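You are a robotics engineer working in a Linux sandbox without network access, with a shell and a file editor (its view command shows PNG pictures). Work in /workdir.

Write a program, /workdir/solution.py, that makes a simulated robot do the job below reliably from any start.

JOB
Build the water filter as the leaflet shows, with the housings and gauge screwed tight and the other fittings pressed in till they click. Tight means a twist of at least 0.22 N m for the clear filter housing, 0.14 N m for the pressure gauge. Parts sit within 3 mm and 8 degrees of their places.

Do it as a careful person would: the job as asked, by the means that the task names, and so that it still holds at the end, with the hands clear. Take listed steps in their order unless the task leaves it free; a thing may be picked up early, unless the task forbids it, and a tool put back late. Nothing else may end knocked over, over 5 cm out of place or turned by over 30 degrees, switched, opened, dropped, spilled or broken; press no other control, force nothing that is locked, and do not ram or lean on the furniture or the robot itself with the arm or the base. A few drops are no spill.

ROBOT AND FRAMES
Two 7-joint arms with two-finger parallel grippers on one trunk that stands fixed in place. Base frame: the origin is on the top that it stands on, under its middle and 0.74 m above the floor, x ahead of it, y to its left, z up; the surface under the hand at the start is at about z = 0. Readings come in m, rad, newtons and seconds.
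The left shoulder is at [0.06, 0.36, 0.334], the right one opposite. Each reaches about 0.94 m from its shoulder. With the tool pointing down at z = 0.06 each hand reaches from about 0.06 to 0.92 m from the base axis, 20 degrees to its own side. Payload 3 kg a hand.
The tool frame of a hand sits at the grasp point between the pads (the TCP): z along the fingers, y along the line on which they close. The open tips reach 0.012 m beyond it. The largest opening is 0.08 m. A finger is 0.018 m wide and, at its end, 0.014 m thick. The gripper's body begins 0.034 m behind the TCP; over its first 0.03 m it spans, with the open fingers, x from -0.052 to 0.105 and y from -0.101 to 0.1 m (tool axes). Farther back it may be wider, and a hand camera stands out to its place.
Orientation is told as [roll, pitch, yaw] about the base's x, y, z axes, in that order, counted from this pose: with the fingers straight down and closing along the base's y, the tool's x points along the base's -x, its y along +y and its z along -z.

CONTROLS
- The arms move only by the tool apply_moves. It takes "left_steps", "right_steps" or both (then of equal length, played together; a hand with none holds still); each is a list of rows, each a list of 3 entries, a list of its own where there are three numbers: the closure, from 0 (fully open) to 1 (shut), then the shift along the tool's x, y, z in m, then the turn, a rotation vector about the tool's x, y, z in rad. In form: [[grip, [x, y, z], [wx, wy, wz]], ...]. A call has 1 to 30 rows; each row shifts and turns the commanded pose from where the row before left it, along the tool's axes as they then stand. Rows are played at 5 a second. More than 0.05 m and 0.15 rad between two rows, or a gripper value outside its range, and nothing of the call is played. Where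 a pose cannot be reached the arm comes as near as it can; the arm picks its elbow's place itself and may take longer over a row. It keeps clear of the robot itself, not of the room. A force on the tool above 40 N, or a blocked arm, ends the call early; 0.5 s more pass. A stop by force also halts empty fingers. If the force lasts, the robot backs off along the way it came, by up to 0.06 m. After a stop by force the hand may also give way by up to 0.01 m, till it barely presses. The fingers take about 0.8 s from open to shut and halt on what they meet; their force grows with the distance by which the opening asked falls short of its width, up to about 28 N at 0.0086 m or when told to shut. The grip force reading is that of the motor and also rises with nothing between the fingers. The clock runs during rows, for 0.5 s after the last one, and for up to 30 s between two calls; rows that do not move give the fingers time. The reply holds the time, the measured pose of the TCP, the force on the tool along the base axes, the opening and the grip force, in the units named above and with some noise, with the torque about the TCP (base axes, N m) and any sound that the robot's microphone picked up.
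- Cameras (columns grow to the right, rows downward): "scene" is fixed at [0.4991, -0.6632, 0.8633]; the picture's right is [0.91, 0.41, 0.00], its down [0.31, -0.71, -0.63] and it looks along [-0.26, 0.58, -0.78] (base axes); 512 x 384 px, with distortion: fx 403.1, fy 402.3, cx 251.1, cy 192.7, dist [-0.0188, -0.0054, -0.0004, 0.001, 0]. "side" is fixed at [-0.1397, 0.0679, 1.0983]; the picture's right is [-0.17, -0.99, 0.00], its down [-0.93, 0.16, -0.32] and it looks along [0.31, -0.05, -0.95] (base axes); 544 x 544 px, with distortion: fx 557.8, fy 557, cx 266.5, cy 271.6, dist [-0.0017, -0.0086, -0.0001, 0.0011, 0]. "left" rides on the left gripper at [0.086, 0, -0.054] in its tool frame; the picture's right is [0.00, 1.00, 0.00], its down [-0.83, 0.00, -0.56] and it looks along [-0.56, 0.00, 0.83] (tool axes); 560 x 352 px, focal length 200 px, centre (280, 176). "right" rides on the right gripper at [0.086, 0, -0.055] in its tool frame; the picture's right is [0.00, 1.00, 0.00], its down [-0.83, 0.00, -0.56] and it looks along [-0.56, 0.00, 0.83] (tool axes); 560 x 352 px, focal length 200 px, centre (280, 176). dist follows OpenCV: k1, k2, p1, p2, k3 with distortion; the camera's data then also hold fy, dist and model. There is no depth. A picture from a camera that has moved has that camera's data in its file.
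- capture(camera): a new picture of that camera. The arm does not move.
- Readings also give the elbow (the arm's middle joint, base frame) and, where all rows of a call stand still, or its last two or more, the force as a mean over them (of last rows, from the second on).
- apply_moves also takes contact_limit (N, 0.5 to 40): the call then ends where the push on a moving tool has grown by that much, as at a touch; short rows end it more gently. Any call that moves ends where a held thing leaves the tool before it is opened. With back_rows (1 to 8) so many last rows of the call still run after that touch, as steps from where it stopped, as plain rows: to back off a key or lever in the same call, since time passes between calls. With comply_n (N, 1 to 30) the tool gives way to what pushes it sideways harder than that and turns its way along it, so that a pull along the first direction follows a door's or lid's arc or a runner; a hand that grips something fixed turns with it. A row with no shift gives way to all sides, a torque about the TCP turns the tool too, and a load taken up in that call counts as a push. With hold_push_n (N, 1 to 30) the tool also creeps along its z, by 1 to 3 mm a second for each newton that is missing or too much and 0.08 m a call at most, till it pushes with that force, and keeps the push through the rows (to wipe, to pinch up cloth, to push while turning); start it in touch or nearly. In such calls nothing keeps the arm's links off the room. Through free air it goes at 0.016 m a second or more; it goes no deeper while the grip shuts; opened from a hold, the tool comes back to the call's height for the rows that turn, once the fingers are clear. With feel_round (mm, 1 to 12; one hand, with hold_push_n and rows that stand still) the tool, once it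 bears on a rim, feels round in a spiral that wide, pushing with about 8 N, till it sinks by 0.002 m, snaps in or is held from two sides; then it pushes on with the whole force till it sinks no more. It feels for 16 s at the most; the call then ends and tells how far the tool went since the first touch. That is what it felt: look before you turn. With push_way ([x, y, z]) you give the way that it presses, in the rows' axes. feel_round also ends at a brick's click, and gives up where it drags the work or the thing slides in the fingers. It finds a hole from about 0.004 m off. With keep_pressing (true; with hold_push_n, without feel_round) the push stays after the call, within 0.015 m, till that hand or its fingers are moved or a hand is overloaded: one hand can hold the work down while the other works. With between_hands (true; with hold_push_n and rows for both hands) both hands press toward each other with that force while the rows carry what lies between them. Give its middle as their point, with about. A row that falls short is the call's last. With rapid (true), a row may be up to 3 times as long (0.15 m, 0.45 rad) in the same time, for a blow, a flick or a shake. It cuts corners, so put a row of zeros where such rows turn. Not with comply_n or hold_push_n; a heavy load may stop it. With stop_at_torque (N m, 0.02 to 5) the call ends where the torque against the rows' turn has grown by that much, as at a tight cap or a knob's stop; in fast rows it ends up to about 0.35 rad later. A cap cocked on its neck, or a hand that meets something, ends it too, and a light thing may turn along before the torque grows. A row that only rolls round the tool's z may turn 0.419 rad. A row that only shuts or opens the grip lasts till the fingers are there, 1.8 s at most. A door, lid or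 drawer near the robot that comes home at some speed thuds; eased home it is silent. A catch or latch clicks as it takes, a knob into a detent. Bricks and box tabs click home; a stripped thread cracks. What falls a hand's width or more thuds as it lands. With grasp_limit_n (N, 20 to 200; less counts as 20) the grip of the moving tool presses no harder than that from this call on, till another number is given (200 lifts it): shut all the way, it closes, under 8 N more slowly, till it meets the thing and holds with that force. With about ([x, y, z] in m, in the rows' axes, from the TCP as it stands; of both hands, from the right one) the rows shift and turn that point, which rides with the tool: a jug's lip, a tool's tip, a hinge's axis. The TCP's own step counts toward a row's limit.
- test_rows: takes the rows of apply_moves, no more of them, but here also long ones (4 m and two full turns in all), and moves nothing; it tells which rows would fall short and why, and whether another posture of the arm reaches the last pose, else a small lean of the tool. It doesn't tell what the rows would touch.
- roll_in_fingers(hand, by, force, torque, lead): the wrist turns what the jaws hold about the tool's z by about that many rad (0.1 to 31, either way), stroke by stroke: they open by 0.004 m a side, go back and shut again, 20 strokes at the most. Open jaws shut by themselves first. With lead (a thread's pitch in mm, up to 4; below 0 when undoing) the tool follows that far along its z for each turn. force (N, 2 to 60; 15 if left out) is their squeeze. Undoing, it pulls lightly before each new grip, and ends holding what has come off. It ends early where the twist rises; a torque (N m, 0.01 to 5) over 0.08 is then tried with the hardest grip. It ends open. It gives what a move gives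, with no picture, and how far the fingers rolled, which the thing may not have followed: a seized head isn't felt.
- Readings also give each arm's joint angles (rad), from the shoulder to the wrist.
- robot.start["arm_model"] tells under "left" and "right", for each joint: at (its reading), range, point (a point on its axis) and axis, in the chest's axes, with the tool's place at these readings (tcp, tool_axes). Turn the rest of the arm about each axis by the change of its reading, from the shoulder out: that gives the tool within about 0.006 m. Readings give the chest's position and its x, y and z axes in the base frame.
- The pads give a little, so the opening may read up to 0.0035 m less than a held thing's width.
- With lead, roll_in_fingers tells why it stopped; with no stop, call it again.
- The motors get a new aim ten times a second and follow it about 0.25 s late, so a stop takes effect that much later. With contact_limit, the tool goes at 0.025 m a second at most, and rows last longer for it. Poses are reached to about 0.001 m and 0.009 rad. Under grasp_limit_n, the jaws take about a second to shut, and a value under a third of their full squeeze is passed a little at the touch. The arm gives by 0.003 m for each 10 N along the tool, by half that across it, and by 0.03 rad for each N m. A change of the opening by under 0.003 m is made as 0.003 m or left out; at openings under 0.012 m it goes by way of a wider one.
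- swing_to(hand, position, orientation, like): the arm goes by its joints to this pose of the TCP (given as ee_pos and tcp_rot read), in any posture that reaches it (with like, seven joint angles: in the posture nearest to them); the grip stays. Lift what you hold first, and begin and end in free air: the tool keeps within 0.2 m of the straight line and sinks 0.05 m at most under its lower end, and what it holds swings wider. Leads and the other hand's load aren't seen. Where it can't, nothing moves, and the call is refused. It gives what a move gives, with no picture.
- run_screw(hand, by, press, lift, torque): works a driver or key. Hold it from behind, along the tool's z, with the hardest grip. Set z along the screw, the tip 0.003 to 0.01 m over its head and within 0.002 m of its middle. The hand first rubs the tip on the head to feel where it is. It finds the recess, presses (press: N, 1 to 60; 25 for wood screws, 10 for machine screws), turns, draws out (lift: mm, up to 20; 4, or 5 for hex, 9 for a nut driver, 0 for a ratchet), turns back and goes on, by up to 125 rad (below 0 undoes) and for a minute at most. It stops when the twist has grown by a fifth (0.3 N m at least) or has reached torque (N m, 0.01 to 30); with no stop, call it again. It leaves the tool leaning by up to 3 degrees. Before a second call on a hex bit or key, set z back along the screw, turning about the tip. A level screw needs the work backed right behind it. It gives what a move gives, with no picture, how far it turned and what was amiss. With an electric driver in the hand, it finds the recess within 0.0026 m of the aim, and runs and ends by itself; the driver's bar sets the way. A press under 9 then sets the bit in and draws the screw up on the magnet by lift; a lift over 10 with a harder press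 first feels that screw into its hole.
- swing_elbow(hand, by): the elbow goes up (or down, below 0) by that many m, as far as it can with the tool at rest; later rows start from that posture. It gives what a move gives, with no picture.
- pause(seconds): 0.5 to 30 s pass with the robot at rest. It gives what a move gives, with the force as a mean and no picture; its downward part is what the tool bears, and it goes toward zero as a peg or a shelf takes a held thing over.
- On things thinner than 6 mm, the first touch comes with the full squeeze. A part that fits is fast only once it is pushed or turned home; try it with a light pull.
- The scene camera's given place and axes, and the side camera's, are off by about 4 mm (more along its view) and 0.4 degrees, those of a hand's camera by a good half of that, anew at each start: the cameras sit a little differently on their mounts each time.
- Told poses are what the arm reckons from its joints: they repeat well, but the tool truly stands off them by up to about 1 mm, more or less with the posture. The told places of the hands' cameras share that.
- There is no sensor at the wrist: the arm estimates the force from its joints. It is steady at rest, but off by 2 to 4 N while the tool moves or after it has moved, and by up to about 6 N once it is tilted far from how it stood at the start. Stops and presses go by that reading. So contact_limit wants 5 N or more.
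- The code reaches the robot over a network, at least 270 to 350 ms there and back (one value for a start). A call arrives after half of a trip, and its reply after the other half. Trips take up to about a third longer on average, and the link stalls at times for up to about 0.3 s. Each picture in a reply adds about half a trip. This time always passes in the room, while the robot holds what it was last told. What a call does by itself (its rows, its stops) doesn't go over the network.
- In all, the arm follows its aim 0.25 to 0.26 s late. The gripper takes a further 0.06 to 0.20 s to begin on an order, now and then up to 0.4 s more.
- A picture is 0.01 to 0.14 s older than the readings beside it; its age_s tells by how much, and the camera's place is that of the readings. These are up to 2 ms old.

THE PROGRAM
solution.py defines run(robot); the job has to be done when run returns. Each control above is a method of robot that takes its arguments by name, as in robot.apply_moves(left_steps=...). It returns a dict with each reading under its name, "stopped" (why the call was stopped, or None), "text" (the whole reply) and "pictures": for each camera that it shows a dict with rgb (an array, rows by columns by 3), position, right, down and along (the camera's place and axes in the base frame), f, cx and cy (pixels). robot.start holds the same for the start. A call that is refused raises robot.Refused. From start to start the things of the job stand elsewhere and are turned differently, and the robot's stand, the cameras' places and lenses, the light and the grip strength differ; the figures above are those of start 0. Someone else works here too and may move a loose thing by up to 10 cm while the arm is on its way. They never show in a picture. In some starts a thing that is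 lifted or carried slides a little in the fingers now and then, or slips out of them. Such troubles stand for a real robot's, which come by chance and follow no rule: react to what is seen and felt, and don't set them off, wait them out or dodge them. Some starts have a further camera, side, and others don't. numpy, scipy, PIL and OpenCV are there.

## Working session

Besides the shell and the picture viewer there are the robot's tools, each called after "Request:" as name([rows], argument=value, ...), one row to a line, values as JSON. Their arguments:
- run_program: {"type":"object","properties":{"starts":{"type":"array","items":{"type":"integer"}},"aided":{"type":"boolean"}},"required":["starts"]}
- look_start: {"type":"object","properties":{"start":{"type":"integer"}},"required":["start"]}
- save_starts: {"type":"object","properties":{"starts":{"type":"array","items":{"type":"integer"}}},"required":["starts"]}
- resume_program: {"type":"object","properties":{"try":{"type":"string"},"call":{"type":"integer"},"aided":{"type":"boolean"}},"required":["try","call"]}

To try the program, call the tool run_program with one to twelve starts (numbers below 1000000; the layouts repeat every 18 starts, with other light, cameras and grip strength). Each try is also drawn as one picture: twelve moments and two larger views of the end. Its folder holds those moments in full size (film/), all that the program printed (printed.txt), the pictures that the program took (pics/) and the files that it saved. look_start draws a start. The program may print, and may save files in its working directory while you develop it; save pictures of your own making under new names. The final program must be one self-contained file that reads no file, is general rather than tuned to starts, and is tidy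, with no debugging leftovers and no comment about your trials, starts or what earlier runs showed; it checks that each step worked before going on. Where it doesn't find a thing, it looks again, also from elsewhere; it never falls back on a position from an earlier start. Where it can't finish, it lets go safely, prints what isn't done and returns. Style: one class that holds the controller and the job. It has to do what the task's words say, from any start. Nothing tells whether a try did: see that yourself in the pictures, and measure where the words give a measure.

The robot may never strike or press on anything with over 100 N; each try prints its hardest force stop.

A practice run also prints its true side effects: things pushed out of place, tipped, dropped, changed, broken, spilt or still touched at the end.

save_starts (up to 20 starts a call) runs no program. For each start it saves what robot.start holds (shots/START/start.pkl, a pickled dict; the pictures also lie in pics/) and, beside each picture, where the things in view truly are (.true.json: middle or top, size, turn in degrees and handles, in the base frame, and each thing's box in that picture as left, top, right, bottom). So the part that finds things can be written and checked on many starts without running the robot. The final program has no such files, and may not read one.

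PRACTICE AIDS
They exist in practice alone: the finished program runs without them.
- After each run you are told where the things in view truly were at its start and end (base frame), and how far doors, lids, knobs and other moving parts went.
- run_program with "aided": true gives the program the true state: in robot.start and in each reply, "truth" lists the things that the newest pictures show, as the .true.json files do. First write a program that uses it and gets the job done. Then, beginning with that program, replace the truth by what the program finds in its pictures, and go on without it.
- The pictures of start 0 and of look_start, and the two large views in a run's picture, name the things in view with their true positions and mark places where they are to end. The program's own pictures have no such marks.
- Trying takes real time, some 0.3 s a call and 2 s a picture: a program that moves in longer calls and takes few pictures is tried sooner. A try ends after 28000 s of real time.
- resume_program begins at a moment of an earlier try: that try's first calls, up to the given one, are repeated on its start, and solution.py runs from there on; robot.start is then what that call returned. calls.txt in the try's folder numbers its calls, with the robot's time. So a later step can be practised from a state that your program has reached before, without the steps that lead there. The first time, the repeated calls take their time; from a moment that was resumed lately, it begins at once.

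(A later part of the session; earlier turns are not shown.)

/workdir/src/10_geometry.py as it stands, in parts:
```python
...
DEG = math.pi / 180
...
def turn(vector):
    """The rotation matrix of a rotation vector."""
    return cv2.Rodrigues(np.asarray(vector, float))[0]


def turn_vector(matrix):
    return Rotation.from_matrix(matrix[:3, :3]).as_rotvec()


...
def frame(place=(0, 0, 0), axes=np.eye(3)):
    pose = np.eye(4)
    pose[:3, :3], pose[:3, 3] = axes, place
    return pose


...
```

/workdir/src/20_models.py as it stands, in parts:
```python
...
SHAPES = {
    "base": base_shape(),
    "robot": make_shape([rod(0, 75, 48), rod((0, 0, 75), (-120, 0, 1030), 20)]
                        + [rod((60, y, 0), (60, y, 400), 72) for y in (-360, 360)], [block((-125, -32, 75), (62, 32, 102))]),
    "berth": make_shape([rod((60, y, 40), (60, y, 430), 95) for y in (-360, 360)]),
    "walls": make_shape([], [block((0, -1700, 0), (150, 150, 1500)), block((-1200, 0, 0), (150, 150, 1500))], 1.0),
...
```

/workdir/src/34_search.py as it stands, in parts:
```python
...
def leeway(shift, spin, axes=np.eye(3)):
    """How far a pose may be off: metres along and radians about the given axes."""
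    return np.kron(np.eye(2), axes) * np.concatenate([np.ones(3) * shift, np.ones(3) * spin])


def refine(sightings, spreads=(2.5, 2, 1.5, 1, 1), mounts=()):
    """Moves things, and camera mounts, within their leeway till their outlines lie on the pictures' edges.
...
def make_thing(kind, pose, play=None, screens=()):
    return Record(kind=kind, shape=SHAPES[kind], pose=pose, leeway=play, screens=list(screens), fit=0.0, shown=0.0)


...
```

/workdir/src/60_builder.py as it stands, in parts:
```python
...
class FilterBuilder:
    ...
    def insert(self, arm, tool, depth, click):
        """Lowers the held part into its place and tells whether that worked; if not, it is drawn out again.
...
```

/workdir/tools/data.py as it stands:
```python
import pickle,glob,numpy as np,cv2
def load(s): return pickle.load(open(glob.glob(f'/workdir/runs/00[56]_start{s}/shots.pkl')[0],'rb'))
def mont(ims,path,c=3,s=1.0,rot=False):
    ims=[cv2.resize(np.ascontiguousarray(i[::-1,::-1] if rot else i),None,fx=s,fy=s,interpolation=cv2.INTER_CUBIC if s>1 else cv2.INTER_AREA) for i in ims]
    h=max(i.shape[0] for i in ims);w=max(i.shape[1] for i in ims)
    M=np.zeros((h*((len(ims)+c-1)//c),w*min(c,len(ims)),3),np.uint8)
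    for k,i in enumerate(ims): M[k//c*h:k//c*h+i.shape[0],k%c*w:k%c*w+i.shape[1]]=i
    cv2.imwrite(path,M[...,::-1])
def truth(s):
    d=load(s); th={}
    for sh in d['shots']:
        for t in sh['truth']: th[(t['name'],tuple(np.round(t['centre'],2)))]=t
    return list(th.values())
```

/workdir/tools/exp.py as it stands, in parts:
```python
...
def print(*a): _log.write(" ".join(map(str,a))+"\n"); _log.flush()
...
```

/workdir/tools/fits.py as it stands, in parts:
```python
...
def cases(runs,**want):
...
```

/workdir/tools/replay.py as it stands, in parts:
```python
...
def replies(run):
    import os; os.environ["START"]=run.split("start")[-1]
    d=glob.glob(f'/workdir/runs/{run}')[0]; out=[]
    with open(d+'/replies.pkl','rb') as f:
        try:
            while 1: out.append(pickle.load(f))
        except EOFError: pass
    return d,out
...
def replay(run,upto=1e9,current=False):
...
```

```bash
cd /workdir && cat src/42_plan.py src/44_ways.py
```

```text
# ------------------------------------------------------ room for the hand

CELL, MAP_LOW, MAP_SIZE = 1.5 * MM, np.array([-0.15, -0.85]), np.array([720, 1160])
# Margins of the fingers and of the hand's body, in cells, and what it costs to have less.
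MARGINS = (((1, np.inf), (2, 1.5), (4, 0.5)), ((2, np.inf), (4, 4.0), (7, 2.0), (10, 0.8)))


def shell(rods, blocks, step, count):
    shape = make_shape(rods, blocks, step)
    return np.float32(np.vstack([shape.points[clearance(shape, shape.points) > -MM], skin(shape, count).points]))


HAND_POINTS = shell([rod(-110, -94, 32), rod(-175, -110, 44), rod((0, 0, -125), (-62, -62, -125), 16),
                     rod((30, 0, -96), (85, 0, -75), 9)],
                    [block((-20, -102, -105), (20, 102, -34)), block((-52, -16, -80), (-20, 16, -43)),
                     block((-14, -15, -28), (14, 15, 0), within=frame(CAMERA_PLACE, turn(-34 * DEG * Y)))], 8 * MM, 330)
FINGER_POINTS = shell([], finger_blocks(0.002), 4 * MM, 120)
FINGER_SIDES = np.float32(np.sign(FINGER_POINTS) * Y)


def cells_of(points):
    return np.int32((points[..., :2] - np.float32(MAP_LOW)) / np.float32(CELL) + 0.5).clip(0, MAP_SIZE - 1)


@functools.lru_cache(120)
def top_view(kind, pose_bytes):
    """The window of the map that a thing covers, and the heights of its top there."""
    shape, pose = SHAPES[kind], np.frombuffer(pose_bytes).reshape(4, 4)
    corners = cells_of(carry(pose, shape.middle + CORNERS * shape.half))
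    window = tuple(slice(low, high + 1) for low, high in zip(corners.min(0), corners.max(0)))
    spots = np.moveaxis(np.mgrid[window], 0, -1) * CELL + MAP_LOW
    eye = np.append(spots.mean((0, 1)) + 0.1, 1000)
    rays = np.pad(spots.reshape(-1, 2), ((0, 0), (0, 1))) - eye
    depth = cast(shape, local(pose, eye), rays @ pose[:3, :3]).min(1).reshape(spots.shape[:2])
    return window, np.float32(eye[2] * (1 - np.minimum(depth, 1)))


def relief(things, widest=10):
    """Height maps of the things, widened by 0, 1, 2 ... cells."""
    maps = [np.zeros(MAP_SIZE, np.float32)]
    for thing in things:
        window, heights = top_view(thing.kind, thing.pose.tobytes())
        maps[0][window] = np.maximum(maps[0][window], heights)
    for k in range(widest):
        maps.append(cv2.dilate(maps[-1], cv2.getStructuringElement((cv2.MORPH_CROSS, cv2.MORPH_RECT)[k % 2], (3, 3))))
    return maps


def headroom(maps, poses, points):
    """For each height map and pose, how far the lowest of the points stays above the map."""
    room = np.empty((len(maps), len(poses)))
    for first in range(0, len(poses), 200):
        some = np.float32(poses[first:first + 200])
        x, y, z = (some[:, :3, :3] @ np.float32(points.T) + some[:, :3, 3:]).transpose(1, 0, 2)
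        row, column = (np.int32((value - float(low)) / CELL + 0.5).clip(0, size - 1)
                       for value, low, size in zip((x, y), MAP_LOW, MAP_SIZE))
        index = row * MAP_SIZE[1] + column
        room[:, first:first + 200] = [(z - heights.take(index)).min(1) for heights in maps]
    return room


def finger_points(opening):
    return FINGER_POINTS + FINGER_SIDES * (opening / 2 - MM)


def crowding(maps, tools, points, margins, above):
    """What it costs that the points have little room when the tool comes straight down to each pose."""
    cells, prices = np.transpose(margins)
    room = headroom([maps[int(k)] for k in cells], tools, points)
    return np.where(room < np.reshape(above(cells), (-1, 1)), prices[:, None], 0).sum(0)


def hand_costs(maps, own, tools, grip):
    """For each tool pose at a part, what the hand's place costs and how wide the fingers may open there."""
    costs = (np.arccos(np.clip(-tools[:, 2, 2], -1, 1)) / (45 * DEG)) ** 2 + 15 * tools[:, 2, 1] ** 2
    costs += np.clip(2.2 - 5 * tools[:, 2, :3] @ unit(CAMERA_PLACE), 0, 2.5)
    costs[(tools[:, 2, 2] > 0.1) | (np.abs(tools[:, 2, 1]) > 0.6)] = np.inf
    openings, live = np.zeros(len(tools)), np.isfinite(costs)
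    costs[live] += crowding(maps, tools[live], HAND_POINTS, MARGINS[1], lambda cells: 0.7 * CELL * cells)
    live = np.isfinite(costs)
    costs[live] += crowding(own, tools[live], HAND_POINTS, [(2, np.inf)], lambda cells: 0.003)
    costs[live] += crowding(maps, tools[live], finger_points(grip.width), MARGINS[0][:1], lambda cells: 0.0004)
    live = np.isfinite(costs)
    widths, tries = grip.width + 2 * MM * np.array(grip.gaps), []
    for rank, points in enumerate(map(finger_points, widths)):
        tries.append(0.6 * rank + crowding(maps, tools[live], points, MARGINS[0], lambda cells: 0.0004)
                     + crowding(own, tools[live], points, MARGINS[0][:1], lambda cells: 0.0004))
    costs[live] += np.min(tries, 0)
    openings[live] = widths[np.argmin(tries, 0)]
    return costs, openings


def arm_room(chain, postures, things, idle):
    """How far the arm stays from the things, and arm and hand from the idle arm."""
    frames = joint_frames(chain, postures)
    balls = arm_balls(frames)
    room = room_round(things + [idle], balls.reshape(-1, 3), 0.13).reshape(balls.shape[:2])
    room = np.minimum(room, balls[..., 2]) - ARM_RADII
    hand = frames[:, 7, :3] @ np.array([(0, -0.09, -0.07, 1), (0, 0.09, -0.07, 1), (0.1, 0, -0.07, 1)]).T
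    hand_room = room_round([idle], hand.transpose(0, 2, 1).reshape(-1, 3), 0.06).reshape(-1, 3) - 0.01
    return np.minimum(room.min(1), hand_room.min(1))


def arm_costs(chain, postures, things, idle):
    costs = posture_costs(chain, postures)
    live = np.isfinite(costs)
    room = arm_room(chain, postures[live], things, idle)
    costs[live] += np.where(room > 0, 1.5 * np.exp(-np.abs(room) / 0.015), np.inf)
    return costs


def reach_costs(chain, tools, rise, things, idle, thorough=False):
    """What it costs the arm to come down by `rise` to each tool pose, and its posture there."""
    tries = []
    for style in itertools.product((1, -1), (0, -0.7, 0.7) if thorough else (0,)):
        postures = rung = postures_for(chain, tools, *style)
        costs = arm_costs(chain, postures, things, idle)
        for height in (rise / 2, rise):
            rung = follow(chain, rung, frame(height * Z) @ tools)
            costs = np.maximum(costs, arm_costs(chain, rung, things, idle))
        tries.append((costs, postures))
    costs, postures = map(np.array, zip(*tries))
    best = costs.argmin(0), np.arange(len(tools))
    return costs[best], postures[best]


# ------------------------------------------------------------------ grips

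def hold(width, tips, cost=0.0, beyond=None, aside=0, spins=(0,), leans=(0, 90), gaps=(9, 4)):
    """A way to hold a part, in mm and degrees: the fingertips come down to the height `tips` of the upright
    part and pass its axis by at most `beyond`. The hand leans about the line of closing, either way."""
    leans = {side * lean for lean in range(leans[0], leans[1] + 1, (*leans, 15)[2]) for side in (-1, 1)}
    return Record(width=width, tips=tips, cost=cost, beyond=beyond, aside=aside, spins=spins, leans=leans, gaps=gaps)


def barrel_holds(width, *heights):
    return ([hold(width, tips, 0.3 + 0.1 * rank ** 2, gaps=(12, 5)) for rank, tips in enumerate(heights)]
            + [hold(width, tips, 1.5, 5, leans=(45, 135), gaps=(12, 5)) for tips in (5, 38, 70)])


HOLDS = {
    "ring": [hold(3.6, tips, cost, aside=side * 26.5, leans=(0, 45), gaps=(5, 3.2))
             for tips, cost in ((-2.5, 0), (0.7, 2.5)) for side in (-1, 1)],
    **{colour: barrel_holds(40.2, 55, 45, 66, 76) for colour in COLLARS},
    "housing": [hold(30.8, 96.5), hold(30.8, 96.5, 1.5, 3, leans=(60, 90), gaps=(10, 7, 4))] + barrel_holds(54.6, 73, 50),
    "elbow": [hold(37.1, tips, cost, beyond, side * -9.45, (side * 90,), leans) for side in (-1, 1)
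              for tips, cost, beyond, leans in ((18, 0, None, (0, 60)), (21, 0.3, 7, (36, 90, 6)), (21, 2, 4, (45, 135)))]
    + [hold(18.2, 18, 0.5, spins=(0, 180), leans=(0, 60))],
    "gauge": [hold(39.5, 16), hold(39.5, 21, 0.5), hold(39.5, 18, 1.5, 5, leans=(45, 180))],
    "stopper": [hold(15.2, 12.5), hold(15.2, 15.5, 1.0), hold(15.2, 12.5, 0.4, 5, leans=(30, 135))],
    "knob": [hold(29, 2.5), hold(29, 8, 0.8), hold(29, 12, 2.0), hold(29, 2.5, 0.8, 8, leans=(30, 180))],
    "spout": [hold(9.3, tips, cost, spins=(-30, 0, 30, 150, 180, 210), leans=(0, 60))
              for tips, cost in ((121, 2), (100, 1), (70, 0))],
}


@functools.lru_cache(None)
def grips_of(kind):
    """All the poses of the tool in a part's frame at which it may be held."""
    grips = []
    for way in HOLDS[kind]:
        for spin, lean in itertools.product(way.spins, np.radians(sorted(way.leans))):
            sine, cosine = abs(math.sin(lean)), math.cos(lean)
            depth, span = 9 * sine + max(12 * cosine, -9 * cosine), 12 * sine + 9 * abs(cosine)
            back = max(0, span - (way.beyond or span))
            if kind == "ring" and lean:
                bite = 2.5 - way.tips
                back = 12 * sine - 9 * cosine + (min(18 * cosine, bite * cosine / sine) - bite * sine / cosine) / 2
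            place = np.array([back * np.sign(lean), way.aside, way.tips + depth]) * MM
            pose = frame(axes=turn(spin * DEG * Z)) @ frame(place, turn(lean * Y) @ DOWN)
            eye = carry(pose, CAMERA_PLACE)
            blind = length(eye[:2]) < 0.045 and kind != "ring" or kind == "spout" and eye[0] > 3 * abs(eye[1])
            grips.append(Record(pose=pose, width=way.width * MM, gaps=way.gaps, tips=way.tips * MM,
                                cost=way.cost + blind * (8 if kind == "spout" else 0.8)))
    return grips


def rough_grips(part):
    """Grips right across a small part that does not stand, wherever two of its sides face each other."""
    grips, points = [], carry(part.pose, np.vstack([part.shape.points, probes(part.kind).hull]))
    for spin in spins(24) if part.shape.reach < 0.04 and part.pose[2, 2] < 0.9 and part.kind != "ring" else ():
        along = points @ spin[:, 1]
        ends = np.array([points[np.abs(along - end) < MM].mean(0) for end in (along.min(), along.max())])
        tips = max(points[:, 2].min() + 0.0025, ends[:, 2].min() - 0.008)
        for lean in np.radians(range(-45, 46, 15)) if angle_between(ends[1] - ends[0], spin[:, 1]) < 20 * DEG else ():
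            place = np.append(ends.mean(0)[:2], tips + 0.009 * abs(math.sin(lean)) + 0.012 * math.cos(lean))
            grips.append(Record(pose=inverse(part.pose) @ frame(place, spin @ turn(lean * Y) @ DOWN),
                                width=np.ptp(along), gaps=(8, 4), tips=0.0, cost=2.5))
    return grips


def alike_poses(kind, pose, flips=True):
    """The poses at which a part is much the same to the fingers, among them those that let them close level."""
    if kind not in ROUND:
        droop = np.clip(-pose[2, 0] * pose[2, 1], -0.2, 0.2)
        return (pose @ frame(axes=turn(droop * Z)))[None]
    slope = pose[2, :2] if length(pose[2, :2]) > 0.1 else pose[0, :2]
    poses = [pose @ frame(axes=turn((azimuth_of(slope) + k * 15 * DEG) * Z)) for k in range(24)]
    if flips and kind in TWO_ENDED:
        poses += [pose @ turned(np.eye(4), turn(math.pi * Y), SHAPES[kind].middle) for pose in poses]
    return np.array(poses)


# ------------------------------------------------------------------ plans

SKEWS = np.array([(0, 0, 0), (0, 0, 7.5)])


def failure_costs(arm, tools):
    """What it costs that poses are like those at which the arm has failed."""
    costs = np.zeros(len(tools))
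    for tool in arm.failures:
        near = np.linalg.norm(tools[:, :3, 3] - tool[:3, 3], axis=1) < 0.02
        costs += near * 12 * np.exp(-np.sum((tools - tool)[:, :3, :3] ** 2, (1, 2)) / 0.3)
    return costs


def best_stances(scene, kind, pose, grips, rise, taking=False):
    """For each arm and each of the numbered grips, the easiest stance at a part with the given pose.

    The scene holds the arms that may be used, the other things with their maps, and stances that have failed.
    """
    own, poses, stances = relief([make_thing(kind, pose)], 2), alike_poses(kind, pose, taking), []
    if taking and scene.thorough:
        poses = np.concatenate([poses @ turned(np.eye(4), turn(skew * DEG), SHAPES[kind].middle) for skew in SKEWS])
    for number, grip in grips.items():
        tools = poses @ grip.pose
        costs, openings = hand_costs(scene.maps, own, tools, grip)
        stances += [Record(grip=grip, number=number, part=poses[k], tool=tools[k], opening=openings[k], cost=costs[k])
                    for k in np.flatnonzero(np.isfinite(costs))]
    best = {}
    for arm in scene.arms * bool(stances):
        tools = np.array([stance.tool for stance in stances])
        costs, postures = reach_costs(arm.chain, tools, rise, scene.things, arm.idle_twin, scene.thorough)
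        for stance, cost, posture in zip(stances, costs + failure_costs(arm, tools), postures):
            key = arm.name, stance.number
            if stance.cost + cost < (best[key].cost if key in best else np.inf):
                best[key] = Record(**{**vars(stance), "cost": stance.cost + cost}, arm=arm, posture=posture, rise=rise)
    return best


def best_move(takes, puts):
    """The easiest pair of stances that share an arm and a grip; its cost is infinite if there is none."""
    moves = [Record(take=takes[key], put=put, cost=takes[key].cost + put.cost + put.grip.cost)
             for key, put in puts.items() if key in takes]
    return min(moves, key=lambda move: move.cost, default=Record(cost=np.inf))


def at_rest(kind, pose):
    """A seen pose, set upright and down on the table, a board or its rails where it nearly is so."""
    way = Z * np.sign(pose[2, 2])
    if kind != "spout" and angle_between(pose[:3, 2], way) < 6 * DEG:
        pose = turned(pose, turn_onto(pose[:3, 2], way), carry(pose, SHAPES[kind].middle))
    levels = (1, 9, 16, DECK + 1) if kind == "ring" else (0, 8, DECK)
    drop = min((foot_of(kind, pose) - height * MM for height in levels), key=abs)
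    return shifted(pose, -drop * Z * (-0.004 < drop < 0.002))


def open_spots(maps, kind, old_place, count=4):
    """Flat places with room round them, within easy reach, where a part may be set down."""
    heights, reach = maps[0][::4, ::4], SHAPES[kind].reach
    spots = np.moveaxis(np.indices(heights.shape), 0, -1) * 4 * CELL + MAP_LOW
    flat = cv2.morphologyEx(heights, cv2.MORPH_GRADIENT, np.ones((3, 3))) < 0.001
    to_step, to_thing, to_tall = (4 * CELL * cv2.distanceTransform(np.uint8(mask), cv2.DIST_L2, 5) for mask in
                                  (flat & (heights < 0.01), maps[2][::4, ::4] < 0.02, maps[2][::4, ::4] < 0.06))
    from_arm = np.hypot(spots[..., 0] - 0.06, np.abs(spots[..., 1]) - 0.36)
    merit = to_tall.clip(0, 0.16) + to_thing.clip(0, 0.08) - 2 * (np.abs(from_arm - 0.39) - 0.06).clip(0)
    merit -= (np.abs(spots[..., 1]) - 0.3).clip(0) + (0.1 - np.linalg.norm(spots - old_place[:2], axis=2)).clip(0)
    merit[(to_step < 0.6 * reach + 0.01) | (np.abs(spots[..., 1]) > 0.52) | (spots[..., 0] < 0.2)] = -np.inf
    for _ in range(count):
        best = np.unravel_index(merit.argmax(), merit.shape)
        if np.isfinite(merit[best]):
            yield np.append(spots[best], heights[best])
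        merit[np.linalg.norm(spots - spots[best], axis=2) < 0.12] = -np.inf


def spins(count):
    return [turn(2 * math.pi * k / count * Z) for k in range(count)]


def stations(scene, part):
    """Poses at which a part can be left for a new grip, each with the depth by which it sinks in there."""
    kind, axes = part.kind, part.pose[:3, :3]
    loose = [thing for thing in scene.things if thing.kind in HOLDS]
    for foot in socket_feet(kind, scene.things):
        if room_round(loose, foot[None] + 0.015 * Z)[0] > 0.025:
            yield from ((frame(foot, spin), STEMS[kind][0] * MM) for spin in spins(1 if kind in ROUND else 6))
    if abs(axes[2, 2]) < 0.55:
        axes = turn_onto(axes[:, 2], unit(axes[:, 2] * (1, 1, 0))) @ axes
    standing, lying = [np.eye(3)] * (kind not in STEMS), [spin @ axes for spin in spins(4) if abs(axes[2, 2]) < 0.9]
    spots = list(open_spots(scene.maps, kind, middle_of(part)))
    for axes, spot in [*itertools.product(standing, spots), *itertools.product(lying, spots[:2])]:
        place = (spot - axes @ part.shape.middle) * (1, 1, 0) + (spot[2] - foot_of(kind, frame(axes=axes))) * Z
        yield frame(place, axes), 0.0


def plan_move(scene, part, goal, depth, detour, takes=None):
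    """The next move of a part toward its goal: straight there or, where that is easier by `detour`, to a station.

    A part that is not round may also wait loosely in its goal, turned another way. With no goal, it is put aside.
    """
    def stances(pose, sink, keys, final=False):
        found = best_stances(scene, part.kind, pose, {number: grips[number] for _, number in keys}, sink + 0.04)
        for stance in found.values():
            stance.depth, stance.final = sink, final
        return found

    def by_way_of(pose, sink, keys, ends):
        found = stances(pose, sink, keys)
        if found and goal is not None:
            numbered = {number: grips[number] for _, number in ends}
            rest = best_move(best_stances(scene, part.kind, pose, numbered, 0.05, True), ends).cost
            for stance in found.values():
                stance.cost += rest + detour
        return found

    grips = dict(enumerate(grips_of(part.kind) + rough_grips(part)))
    takes = takes or best_stances(scene, part.kind, part.pose, grips, 0.05, True)
    grips.update({stance.number: stance.grip for stance in takes.values()})
    keys = [(None, number) for number in grips if takes]
    puts = {} if goal is None else stances(goal, depth, keys, True)
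    least = sum(min((stance.cost for stance in side.values()), default=0) for side in (takes, puts)) + detour
    if part.kind not in ROUND and puts and best_move(takes, puts).cost > least + 2:
        for found in [by_way_of(goal @ frame(0.005 * Z, spin), depth - 0.005, keys, puts) for spin in spins(8)[1:]]:
            puts.update({key: put for key, put in found.items() if key not in puts or put.cost < puts[key].cost})
    best = best_move(takes, puts)
    for pose, sink in stations(scene, part) if takes else ():
        if best.cost < least + 4:
            break
        best = min(best, best_move(takes, by_way_of(pose, sink, takes, puts)), key=lambda move: move.cost)
    best.part = part
    return best


def plan_stroke(scene, kind, pose):
    """The stance from which an upright round part is best turned clockwise, with the `sweep` of one stroke."""
    own, poses, best = relief([make_thing(kind, pose)], 2), alike_poses(kind, pose), Record(cost=np.inf)
    for grip in (Record(**{**vars(grip), "gaps": (5,)}) for grip in grips_of(kind) if grip.cost == 0):
        tools = poses @ grip.pose
        room, openings = hand_costs(scene.maps, own, tools, grip)
        for arm in scene.arms * bool(room.min() + 3 < best.cost):
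            worst, first = reach_costs(arm.chain, tools, 0.05, scene.things, arm.idle_twin, scene.thorough)
            worst, postures = worst + room + failure_costs(arm, tools), first
            for count in range(1, 23):
                postures = follow(arm.chain, postures, np.roll(tools, count, 0))
                here = np.roll(room, count) + arm_costs(arm.chain, postures, scene.things, arm.idle_twin)
                worst = np.maximum(worst, here)
                postures[worst > best.cost] = np.nan
                k = worst.argmin()
                if worst[k] + 70 / count < best.cost:
                    best = Record(arm=arm, grip=grip, tool=tools[k], posture=first[k], opening=openings[k],
                                  sweep=count * 15 * DEG, cost=worst[k] + 70 / count)
    return best


def plan_poke(scene, place, outward):
    """The easiest stance at which the shut fingertips come down on a place; a leaning edge points outward."""
    tools, stances = [], []
    for spin, lean in itertools.product(range(0, 360, 20), np.radians(range(-45, 46, 15))):
        if not lean or abs(spin % 180 - 90) < 45:
            axes = turn((azimuth_of(outward) + spin * DEG) * Z) @ turn(lean * Y) @ DOWN
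            tools.append(frame(place - axes @ (-0.009 * np.sign(lean), 0, 0.012), axes))
    tools = np.array(tools)
    room = hand_costs(scene.maps, scene.maps, tools, Record(width=0, gaps=(0,)))[0]
    for arm in scene.arms:
        costs, postures = reach_costs(arm.chain, tools, 0.05, scene.things, arm.idle_twin, True)
        costs += room + failure_costs(arm, tools) + 2 * length(arm.aim[:3, 3] - place)
        k = costs.argmin()
        stances.append(Record(arm=arm, tool=tools[k], posture=postures[k], cost=costs[k], opening=0))
    return min(stances, key=lambda stance: stance.cost)


def lookout(eye, heading, dip):
    """The tool pose at which the hand's camera looks from a point along a heading, dipped by so many degrees."""
    axes = turn(heading * DEG * Z) @ turn((dip - 56) * DEG * Y) @ DOWN
    return frame(eye - axes @ CAMERA_PLACE, axes)


def lookouts(scene, place):
    """Stances of the best placed arm from which its camera sees a place on the table."""
    eyes = [(0.28 * (math.sin(dip * DEG) * Z - math.cos(dip * DEG) * level(heading * DEG))
             + aside * level((heading + 90) * DEG) + (*place[:2], 0.03), heading, dip)
            for heading, dip, aside in itertools.product(range(0, 360, 30), (56, 78), (-0.1, 0, 0.1))]
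    tools, choices = np.array([lookout(*eye) for eye in eyes]), []
    room = crowding(scene.maps, tools, np.vstack([HAND_POINTS, finger_points(0.08)]), [(10, np.inf)], lambda _: 0.02)
    hidden = [2 * np.any(room_round(scene.things, np.linspace(place, eye, 30)[2:]) < 0) for eye, _, _ in eyes]
    for arm in scene.arms:
        costs, postures = reach_costs(arm.chain, tools, 0, scene.things, arm.idle_twin)
        costs += room + hidden + failure_costs(arm, tools)
        choices.append([Record(arm=arm, tool=tools[k], posture=postures[k], cost=costs[k], eye=eyes[k][0])
                        for k in np.flatnonzero(np.isfinite(costs))])
    return max(choices, key=lambda stances: sum(math.exp(-stance.cost) for stance in stances))


# ------------------------------------------------------------------- ways

PARKED = np.array([-0.25, -0.6, 0, 2.35, 0, 1.25, 0])
WAY_MARGINS = ((3, np.inf), (6, 6), (10, 3))


def ladder(chain, tool, posture, points, things, idle):
    """Rungs from a pose straight up, as far as the arm gets, each with the cost of leaving or arriving there."""
    rungs, lowest = [], carry(tool, points)[:, 2].min()
    for height in 0.03 * np.arange(12):
        if height:
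            posture = follow(chain, posture, shifted(tool, height * Z), 4)[0]
            if np.isnan(posture[0]) or arm_room(chain, posture, things, idle)[0] < -0.015:
                break
        cost = 10 * height + 60 * max(0, 0.135 - lowest - height)
        rungs.append(Record(tool=shifted(tool, height * Z), posture=posture, cost=cost))
    return rungs


def joint_line(start, end, step):
    return np.linspace(start, end, 2 + int(length(end - start) / step))


def plan_way(scene, chain, start, goal, points, idle):
    """The way between two stances for a hand made of the points: up, by the joints to above the goal, and down."""
    def swing_cost(start, end):
        postures = joint_line(start, end, 0.04)
        tools = joint_frames(chain, postures)[:, 7]
        room = arm_room(chain, postures, scene.things, idle).min()
        return (crowding(scene.maps, tools, points, WAY_MARGINS, lambda cells: 1.5 * CELL * cells).max()
                + (2 * math.exp(-room / 0.02) if room > -0.02 else np.inf) + length(end - start))

    ups, downs = (ladder(chain, end.tool, end.posture, points, scene.things, idle) for end in (start, goal))
    best = Record(cost=np.inf)
    for up, down in sorted(itertools.product(ups, downs), key=lambda pair: pair[0].cost + pair[1].cost):
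        if up.cost + down.cost + length(up.posture - down.posture) + 0.5 < best.cost:
            way = Record(rungs=[up, down], cost=up.cost + down.cost + swing_cost(up.posture, down.posture))
            best = min(best, way, key=lambda way: way.cost)
    if best.cost > 9 + length(start.posture - goal.posture):
        for heading, lean in itertools.product((-0.8, -0.25, 0.25, 0.8), (-0.6, -0.1)):
            posture = np.array([heading, lean, 0, 1.9 - 0.75 * lean, 0, 1.25, (start.posture + goal.posture)[6] / 2])
            via = Record(posture=posture, tool=joint_frames(chain, posture)[0, 7])
            (first, up), (second, down) = (min(((rung.cost + swing_cost(rung.posture, posture), rung) for rung in rungs),
                                               key=lambda pair: pair[0]) for rungs in (ups, downs))
            best = min(best, Record(rungs=[up, via, down], cost=first + second + 1), key=lambda way: way.cost)
    return best
```

```bash
cd /workdir && for f in tools/fits.py tools/replay.py tools/b.sh tools/s.sh tools/l.sh tools/ed.py tools/lib.py tools/pics.py tools/crop.py tools/build.sh; do echo "== $f"; cat $f; done
```

```text
== tools/fits.py
"""fits.py RUN...: replays runs with their own program and stores every refit call (for offline tuning)"""
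import sys,os
from replay import *
def extract(run):
    d,R=replies(run); G={'__name__':'sol'}; exec(compile(open(d+'/solution.py').read(),d+'/solution.py','exec'),G); D=G['_D']; out=[]
    look=G['FilterBuilder'].look
    def look2(b,arm): v=look(b,arm); v.call=D.calls; return v
    G['FilterBuilder'].look=look2
    def hook(name):
        f=G[name]
        def g(kind,pose,views,*a,**k):
            who=sys._getframe(1).f_code.co_name; V=views if isinstance(views,list) else [views]
            if who!='fitted' and hasattr(V[0],'call'): out.append(dict(who=who,kind=kind,pose=pose,views=[(v.call,v.mount.error,v.tool,v.opening) for v in V],screens=[(t.kind,t.pose) for t in a[1]] if len(a)>1 and isinstance(a[1],list) else [],truth=D.truth,run=run))
            return f(kind,pose,views,*a,**k)
        G[name]=g
    hook('refit'); hook('refit_held')
    try: G['run'](Fake(R),False)
    except Done as e: print('diverged at',e,'of',len(R))
    pickle.dump(out,open(d+'/fits.pkl','wb'))
_R={}
def cases(runs,**want):
    from lib import read_view,Record,make_thing,SHAPES,carry,length
    for run in runs:
      for d in sorted(glob.glob(f'/workdir/runs/{run}')):
        name=os.path.basename(d)
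        if not os.path.exists(d+'/fits.pkl'): extract(name)
        R=replies(name)[1]
        for c in pickle.load(open(d+'/fits.pkl','rb')):
            if all(c[k] in (v if isinstance(v,(tuple,list)) else [v]) for k,v in want.items()):
                c=Record(**c); V=[]
                for n,err,tool,op in c.views:
                    p=list(dec(R[n][2])['pictures'].values())[0]; v=read_view(p,Record(error=err,doubt=3),tool,op); v.raw=p['rgb']; v.call=n; V.append(v)
                c.views=V; c.screens=[make_thing(*s) for s in c.screens]; mid=carry(c.pose,SHAPES[c.kind].middle)
                c.true=min([t for t in c.truth if c.kind in t['name']],key=lambda t:length(t['centre']-mid),default=None); c.call=V[-1].call
                yield c
if __name__=='__main__':
    for r in sys.argv[1:]: extract(r)
== tools/replay.py
"""replay.py RUN [src]: feeds a run's recorded replies to its solution (or to the current src); stops when calls differ"""
import sys,glob,pickle,cv2,numpy as np
class Done(BaseException): pass
def replies(run):
    import os; os.environ["START"]=run.split("start")[-1]
    d=glob.glob(f'/workdir/runs/{run}')[0]; out=[]
    with open(d+'/replies.pkl','rb') as f:
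        try:
            while 1: out.append(pickle.load(f))
        except EOFError: pass
    return d,out
def dec(r): return {**r,'pictures':{c:{**p,'rgb':cv2.imdecode(p['rgb'],1)} for c,p in r['pictures'].items()}}
class Fake:
    class Refused(Exception): pass
    def __init__(s,R,upto=1e9): s.R=R; s.k=0; s.start=dec(R[0][2]); s.upto=upto
    def __getattr__(s,name):
        def call(**k):
            s.k+=1
            if s.k>=len(s.R) or s.k>s.upto or s.R[s.k][0]!=name: raise Done(s.k)
            r=s.R[s.k][2]
            if isinstance(r,str): raise s.Refused(r)
            return dec(r)
        return call
def replay(run,upto=1e9,current=False):
    d,R=replies(run); G={'__name__':'sol'}
    if current:
        for f in sorted(glob.glob('/workdir/src/[1-9]*.py')): exec(compile(open(f).read(),f,'exec'),G)
    else: exec(compile(open(d+'/solution.py').read(),d+'/solution.py','exec'),G)
    try: G['run'](Fake(R,upto),False)
    except Done as e:
        tb=e.__traceback__; G['L']={}
        while tb: G['L'][tb.tb_frame.f_code.co_name]=tb.tb_frame.f_locals; tb=tb.tb_next
    return G
== tools/b.sh
#!/bin/bash
# b.sh RUNGLOB : one compact line of events per run
for d in /workdir/runs/$1; do echo -n "$(basename $d): "; grep -E "MOVE|TWIST|HITCH|DONE|END|REFUSED|left the tool" $d/log.txt | awk '
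/left the tool/{printf "DROP@%s ",$1; next}
$3=="MOVE"{ if($4=="poke") printf "poke "; else if($0!~/final/) printf ">st@%s ",$1; next}
$3=="DONE"{printf "%s|%s ",toupper(substr($4,1,2)),$1; next}
$3=="TWIST"{printf "t%s ",$4; next}
$3=="REFUSED"{printf "ref@%s ",$1; next}
$3=="END"{printf "END %s %ss %s %s",$4,$2,$5,$6; next}
{s=""; for(i=5;i<=NF;i++) if($i!="the") s=s substr($i,1,4) "_"; s=substr(s,1,17); if(s==last) printf "+@%s ",$1; else printf "!%s@%s ",s,$1; last=s}'; echo; done
== tools/s.sh
#!/bin/bash
# s.sh RUN from to [regex] : compact calls
/workdir/tools/l.sh "$@" | grep -vE "way c|genexpr" | sed -E 's/ e(\[[^]]*\]) \[[^]]*\]/ e\1/; s/\{stop_at_torque: ([0-9.]+)[^}]*\}/T\1/; s/\{contact_limit: ([0-9]+)\}/C\1/; s/ *force on the tool.*//; s/(swing \[[^]]*\]) e\[[^]]*\]/\1/; s/ Mz [-0-9.]+//; s/RuntimeError the //; s/ fit / /' | awk '/ fitted /{n++; if(n%4==1){k=$0; ks=substr($4,2); b=""; bs=0; next} s=substr($4,2); if(s>bs){bs=s;b=$0}; if(n%4==0){print k; if(bs>ks+0.1) print b " SLID"}; next} {print}' | cut -c1-150
== tools/l.sh
#!/bin/bash
# l.sh RUN [from to [regex]]  : brief log, or the calls in a range
f=$(ls -d /workdir/runs/$1)/log.txt
if [ -z "$2" ]; then grep -E "MOVE|TWIST|STROKE|HITCH|DONE|END|REFUSED" $f | sed -E 's/\.[0-9]([] ])/\1/g; s/ +/ /g; s/ nothing moved.*//' | cut -c1-170
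else awk -v a=$2 -v b=$3 '$1>=a && $1<=b' $f | grep -E "${4:-.}" | grep -vE "check_neigh|capture" | sed -E "s/^ *([0-9]+) +[0-9.]+ +/\1 /; s/ +/ /g; s/stopped in row/stop/; s/\((left|right) hand\): the//; s/force on the tool passed its limit//; s/\(the readings.*//; s/; the commanded.*//; s/'//g" | cut -c1-190; fi
== tools/ed.py
import glob
def sub(old,new,count=1):
    hits=[f for f in glob.glob('/workdir/src/*.py') if old in open(f).read()]
    assert len(hits)==1,(hits,old[:80])
    s=open(hits[0]).read(); assert s.count(old)==count,(s.count(old),old[:80]); open(hits[0],'w').write(s.replace(old,new))
def span(start,end,new):
    hits=[f for f in glob.glob('/workdir/src/[1-8]*.py') if start in open(f).read()]
    assert len(hits)==1,(hits,start)
    s=open(hits[0]).read(); a=s.index(start); b=s.index(end,a+len(start)) if end else len(s); open(hits[0],'w').write(s[:a]+new+s[b:])
== tools/lib.py
import glob as _g
for _f in sorted(_g.glob('/workdir/src/[1-5]*.py')): exec(compile(open(_f).read(),_f,'exec'))
from data import *
def tool_of(read,h): return frame(read[h+'_ee_pos'],Rotation.from_euler('xyz',read[h+'_tcp_rot']).as_matrix()@DOWN)
def new_mount(): return Record(error=np.eye(4),doubt=8,white=np.ones(3))
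def views_of(shots,mounts=None):
    mounts=mounts or {h:new_mount() for h in ('left','right')}
    out=[]
    for s in shots:
        v=make_view(s['pic'],mounts[s['h']],tool_of(s['read'],s['h']),s['read'][s['h']+'_opening']); v.raw=s['pic']['rgb']; v.h=s['h']; v.truth=s.get('truth'); out.append(v)
    return out
def draw(view,items,scale=3,box=None,gain=None,col=(255,255,0)):
    P=[trace(view,sh,po)[1] for sh,po in items]
    if box is None:
        A=np.vstack(P)
        if not len(A): return np.zeros((8,8,3),np.uint8)
        box=[max(0,int(A[:,0].min()-8)),max(0,int(A[:,1].min()-8)),int(A[:,0].max()+9),int(A[:,1].max()+9)]
    im=view.raw[box[1]:box[3],box[0]:box[2]].astype(np.float32)
    if scale>50: scale=scale/max(im.shape[:2])
    im=np.clip(im*(gain or 240/np.percentile(im,99.5)),0,255).astype(np.uint8)
    im=cv2.resize(im,None,fx=scale,fy=scale,interpolation=cv2.INTER_CUBIC)
    for p in np.vstack(P) if P else []:
        cv2.circle(im,tuple(np.round(((p-box[:2]+0.5)*scale-0.5)*16).astype(int).tolist()),10,col,-1,cv2.LINE_AA,4)
    return im
def cal_views(s):
    c=pickle.load(open('/workdir/view/cal.pkl','rb'))[s]
    m={h:new_mount() for h in ('left','right')}
    for h in m: m[h].error=c[h]; m[h].doubt=3
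    return views_of(load(s)['shots'],m),c['base']
PAL=dict(wood=(120,80,30),white=(255,255,255),cream=(255,255,120),clear=(120,230,255),grey=(110,110,110),black=(0,0,0),azure=(70,100,160),blue=(0,0,255),red=(255,0,0),orange=(255,140,0),green=(0,220,0))
def labels(v):
    T=dict(TONE_TABLE); T['black']=T['black']-0.7*T['grey']
    rest=1-sum(T[n] for n in PAL)
    L=sum(T[n][:,None]*np.array(c) for n,c in PAL.items())+rest[:,None]*np.array((200,0,200))
    return L.clip(0,255).astype(np.uint8)[v.tones]
DECKPTS=np.array([(x,y,34) for x in (-125,-43,43,125) for y in (-15,10,55)])*MM
def col_views(s):
    W,B=cal_views(s)
    for V in (W[:6],W[6:]):
        for v in V: v.tones=tone_map(v); v.grain=grain_map(v)
    return W,B
def crop(v,c,r,size=260,items=()):
    p=project(v,np.array(c)); d=local(camera_pose(v),c)[2]; k=r*200/d
    M=np.array([[2*k/size,0,p[0]-k],[0,2*k/size,p[1]-k]])
    im=cv2.warpAffine(v.raw,M,(size,size),flags=cv2.INTER_CUBIC|cv2.WARP_INVERSE_MAP).astype(float)
    im=np.clip(im*240/(1+np.percentile(im,99.5)),0,255).astype(np.uint8)
    for sh,po in items:
        for q in trace(v,sh,po)[1]: cv2.circle(im,tuple(np.round((q-p+k)*size/2/k*16).astype(int).tolist()),12,(255,0,255),-1,cv2.LINE_AA,4)
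    return im
BASE=SHAPES['base']
== tools/pics.py
"""pics.py RUN call[:x0,y0,x1,y1] ... : montage of a run's pictures by my call numbers"""
import sys; from replay import *; from data import mont
d,R=replies(sys.argv[1]); ims=[]
for a in sys.argv[2:]:
    n,_,box=a.partition(':'); im=list(dec(R[int(n)][2])['pictures'].values())[0]['rgb']
    if box: x0,y0,x1,y1=map(int,box.split(',')); im=im[y0:y1,x0:x1]
    im=np.clip(im*(245/np.percentile(im,99.5)),0,255).astype(np.uint8); k=560/im.shape[1]
    ims.append(cv2.putText(cv2.resize(im,None,fx=k,fy=k,interpolation=cv2.INTER_CUBIC),n,(4,16),0,.6,(255,0,255),2))
mont(ims,'/tmp/p.png',2 if len(ims)<5 else 3)
== tools/crop.py
"""crop.py RUN x,y,z(mm) size_mm call... : crops round a 3-D point"""
import sys; from replay import *; from data import mont
d,R=replies(sys.argv[1]); P=np.array(eval(sys.argv[2]))/1000; S=float(sys.argv[3])/1000; ims=[]
for n in sys.argv[4:]:
    p=list(dec(R[int(n)][2])['pictures'].values())[0]; v=P-np.array(p['position']); z=v@p['along']
    u,w=p['cx']+p['f']*(v@p['right'])/z,p['cy']+p['f']*(v@p['down'])/z; k=360/(S*p['f']/z)
    im=cv2.warpAffine(p['rgb'],np.array([[k,0,180-k*u],[0,k,180-k*w]]),(360,360),flags=cv2.INTER_CUBIC)
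    im=np.clip(im*(245/np.percentile(im,99.5)),0,255).astype(np.uint8); ims.append(cv2.putText(im,n,(4,16),0,.6,(255,0,255),2))
mont(ims,'/tmp/p.png',min(len(ims),4 if len(ims)>6 or len(ims)==4 else 3))
== tools/build.sh
#!/bin/bash
# build.sh [final]
cd /workdir
if [ "$1" = final ]; then cat src/[1-6]*.py > solution.py; else cat src/[1-9]*.py > solution.py; fi
python -m py_compile solution.py && wc -l solution.py
```

```bash
cd /workdir/tools && export OMP_NUM_THREADS=1 && cat > /tmp/c1.py <<'E'
import sys; sys.path.insert(0,'/workdir/tools')
from lib import *
import fits, replay
np.set_printoptions(suppress=True,precision=1,linewidth=200)
for run in sys.argv[1:]:
    R=replay.replies(run)[1]
    C=[c for c in fits.cases([run],kind='base',who='track') if c.true]
    for h in ('left','right'):
        cs=[c for c in C if R[c.call][1]['camera']==h]
        if len(cs)<3: continue
        m0=cs[0].views[0].mount.error.copy()
        m=Record(error=m0.copy(),doubt=3); S=[]
        for c in cs:
            v=c.views[0]; v.mount=m
            T=frame(np.array(c.true['centre']),turn(c.true['yaw']*DEG*Z)); T=T@frame(-SHAPES['base'].middle); T[2,3]=0
            S.append((v,make_thing('base',T,leeway(0.0003,0.001),c.screens)))
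        refine(S,(4,3,2,1.5,1,1,1),[m])
        print(run,h,len(cs),'survey',m0[:3,3]*1000,turn_vector(m0)*1000,'| truthfit',m.error[:3,3]*1000,turn_vector(m.error)*1000,'fit %.2f'%np.median([t.fit for _,t in S]))
E
python /tmp/c1.py 018_start1 018_start7 018_start12 018_start13 > /tmp/a.txt & python /tmp/c1.py 018_start2 018_start8 018_start15 018_start16 > /tmp/b.txt; wait; cat /tmp/a.txt /tmp/b.txt
```

```text
018_start1 left 27 survey [-0.   0.8  4.2] [ 3.6  1.4 -0.7] | truthfit [-1.2  0.5  3.9] [4.3 5.3 3.4] fit 0.75
018_start1 right 20 survey [0.3 1.2 1.4] [-0.7 -1.5 -0. ] | truthfit [0.9 1.1 1.6] [-2.2 -3.9  5.5] fit 0.68
018_start7 left 26 survey [0.4 1.6 0.1] [-2.3  1.3 -0.3] | truthfit [0.5 1.2 0.4] [-4.8  3.2  0.3] fit 0.70
018_start7 right 40 survey [-0.6 -0.2 -0.8] [-0.7  1.1  1.7] | truthfit [-0.9 -0.  -1.3] [-1.3  0.5 -1. ] fit 0.71
018_start12 left 23 survey [-0.8 -1.5  3.2] [-0.5  2.1  0.1] | truthfit [-1.4 -1.8  3.5] [-0.7  5.6 -2.9] fit 0.63
018_start12 right 36 survey [ 3.8 -1.5 -3.3] [-1.4 -2.9 -3.1] | truthfit [ 3.2 -0.6 -3.9] [4.4 2.1 1.3] fit 0.72
018_start13 left 22 survey [ 0.3 -0.8  1.8] [ 1.1 -0.8 -3.7] | truthfit [ 0.4 -0.8  1.6] [-0.4 -1.8 -1.3] fit 0.70
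018_start13 right 15 survey [-1.8  0.4  0.5] [0.5 1.7 1.8] | truthfit [-2.4 -0.   0. ] [0.6 4.  3.4] fit 0.73
018_start2 left 11 survey [ 0.3  0.6 -4.8] [ 2.4  0.1 -4.1] | truthfit [ 1.   0.6 -4.7] [ 1.6 -1.1 -4.2] fit 0.67
018_start2 right 31 survey [-1.9 -0.2  3.2] [ 1.4 -0.   3.3] | truthfit [-2.  -0.9  2.9] [ 1.6 -2.1  8.7] fit 0.63
018_start8 left 24 survey [-0.8 -0.2  0.3] [-0.7  1.8 -3.5] | truthfit [-0.7 -0.8  0.7] [-2.3  2.3 -7.6] fit 0.67
018_start8 right 15 survey [-0.4 -0.1  5.4] [ 0.5  0.2 -0.8] | truthfit [-0.7  0.3  5.9] [ 0.3  3.4 -8.9] fit 0.71
018_start15 left 11 survey [1.3 0.2 4.7] [ 0.5 -0.3  0.9] | truthfit [1.7 1.3 4.1] [ 1.4 -0.1  3.9] fit 0.62
018_start15 right 22 survey [ 1.  -0.9  3. ] [ 2.6 -1.1 -8.7] | truthfit [ 1.  -1.3  2.7] [ 6.6 -0.  -3.6] fit 0.75
018_start16 left 22 survey [0.3 0.  2.7] [-1.  -3.3 -0.7] | truthfit [ 0.2 -0.3  2.7] [-3.9 -4.   2.4] fit 0.73
018_start16 right 21 survey [-0.1  1.8 -1.5] [-1.   0.9  3.2] | truthfit [-0.   2.1 -1.2] [ 2.  -2.7  2.8] fit 0.62
```

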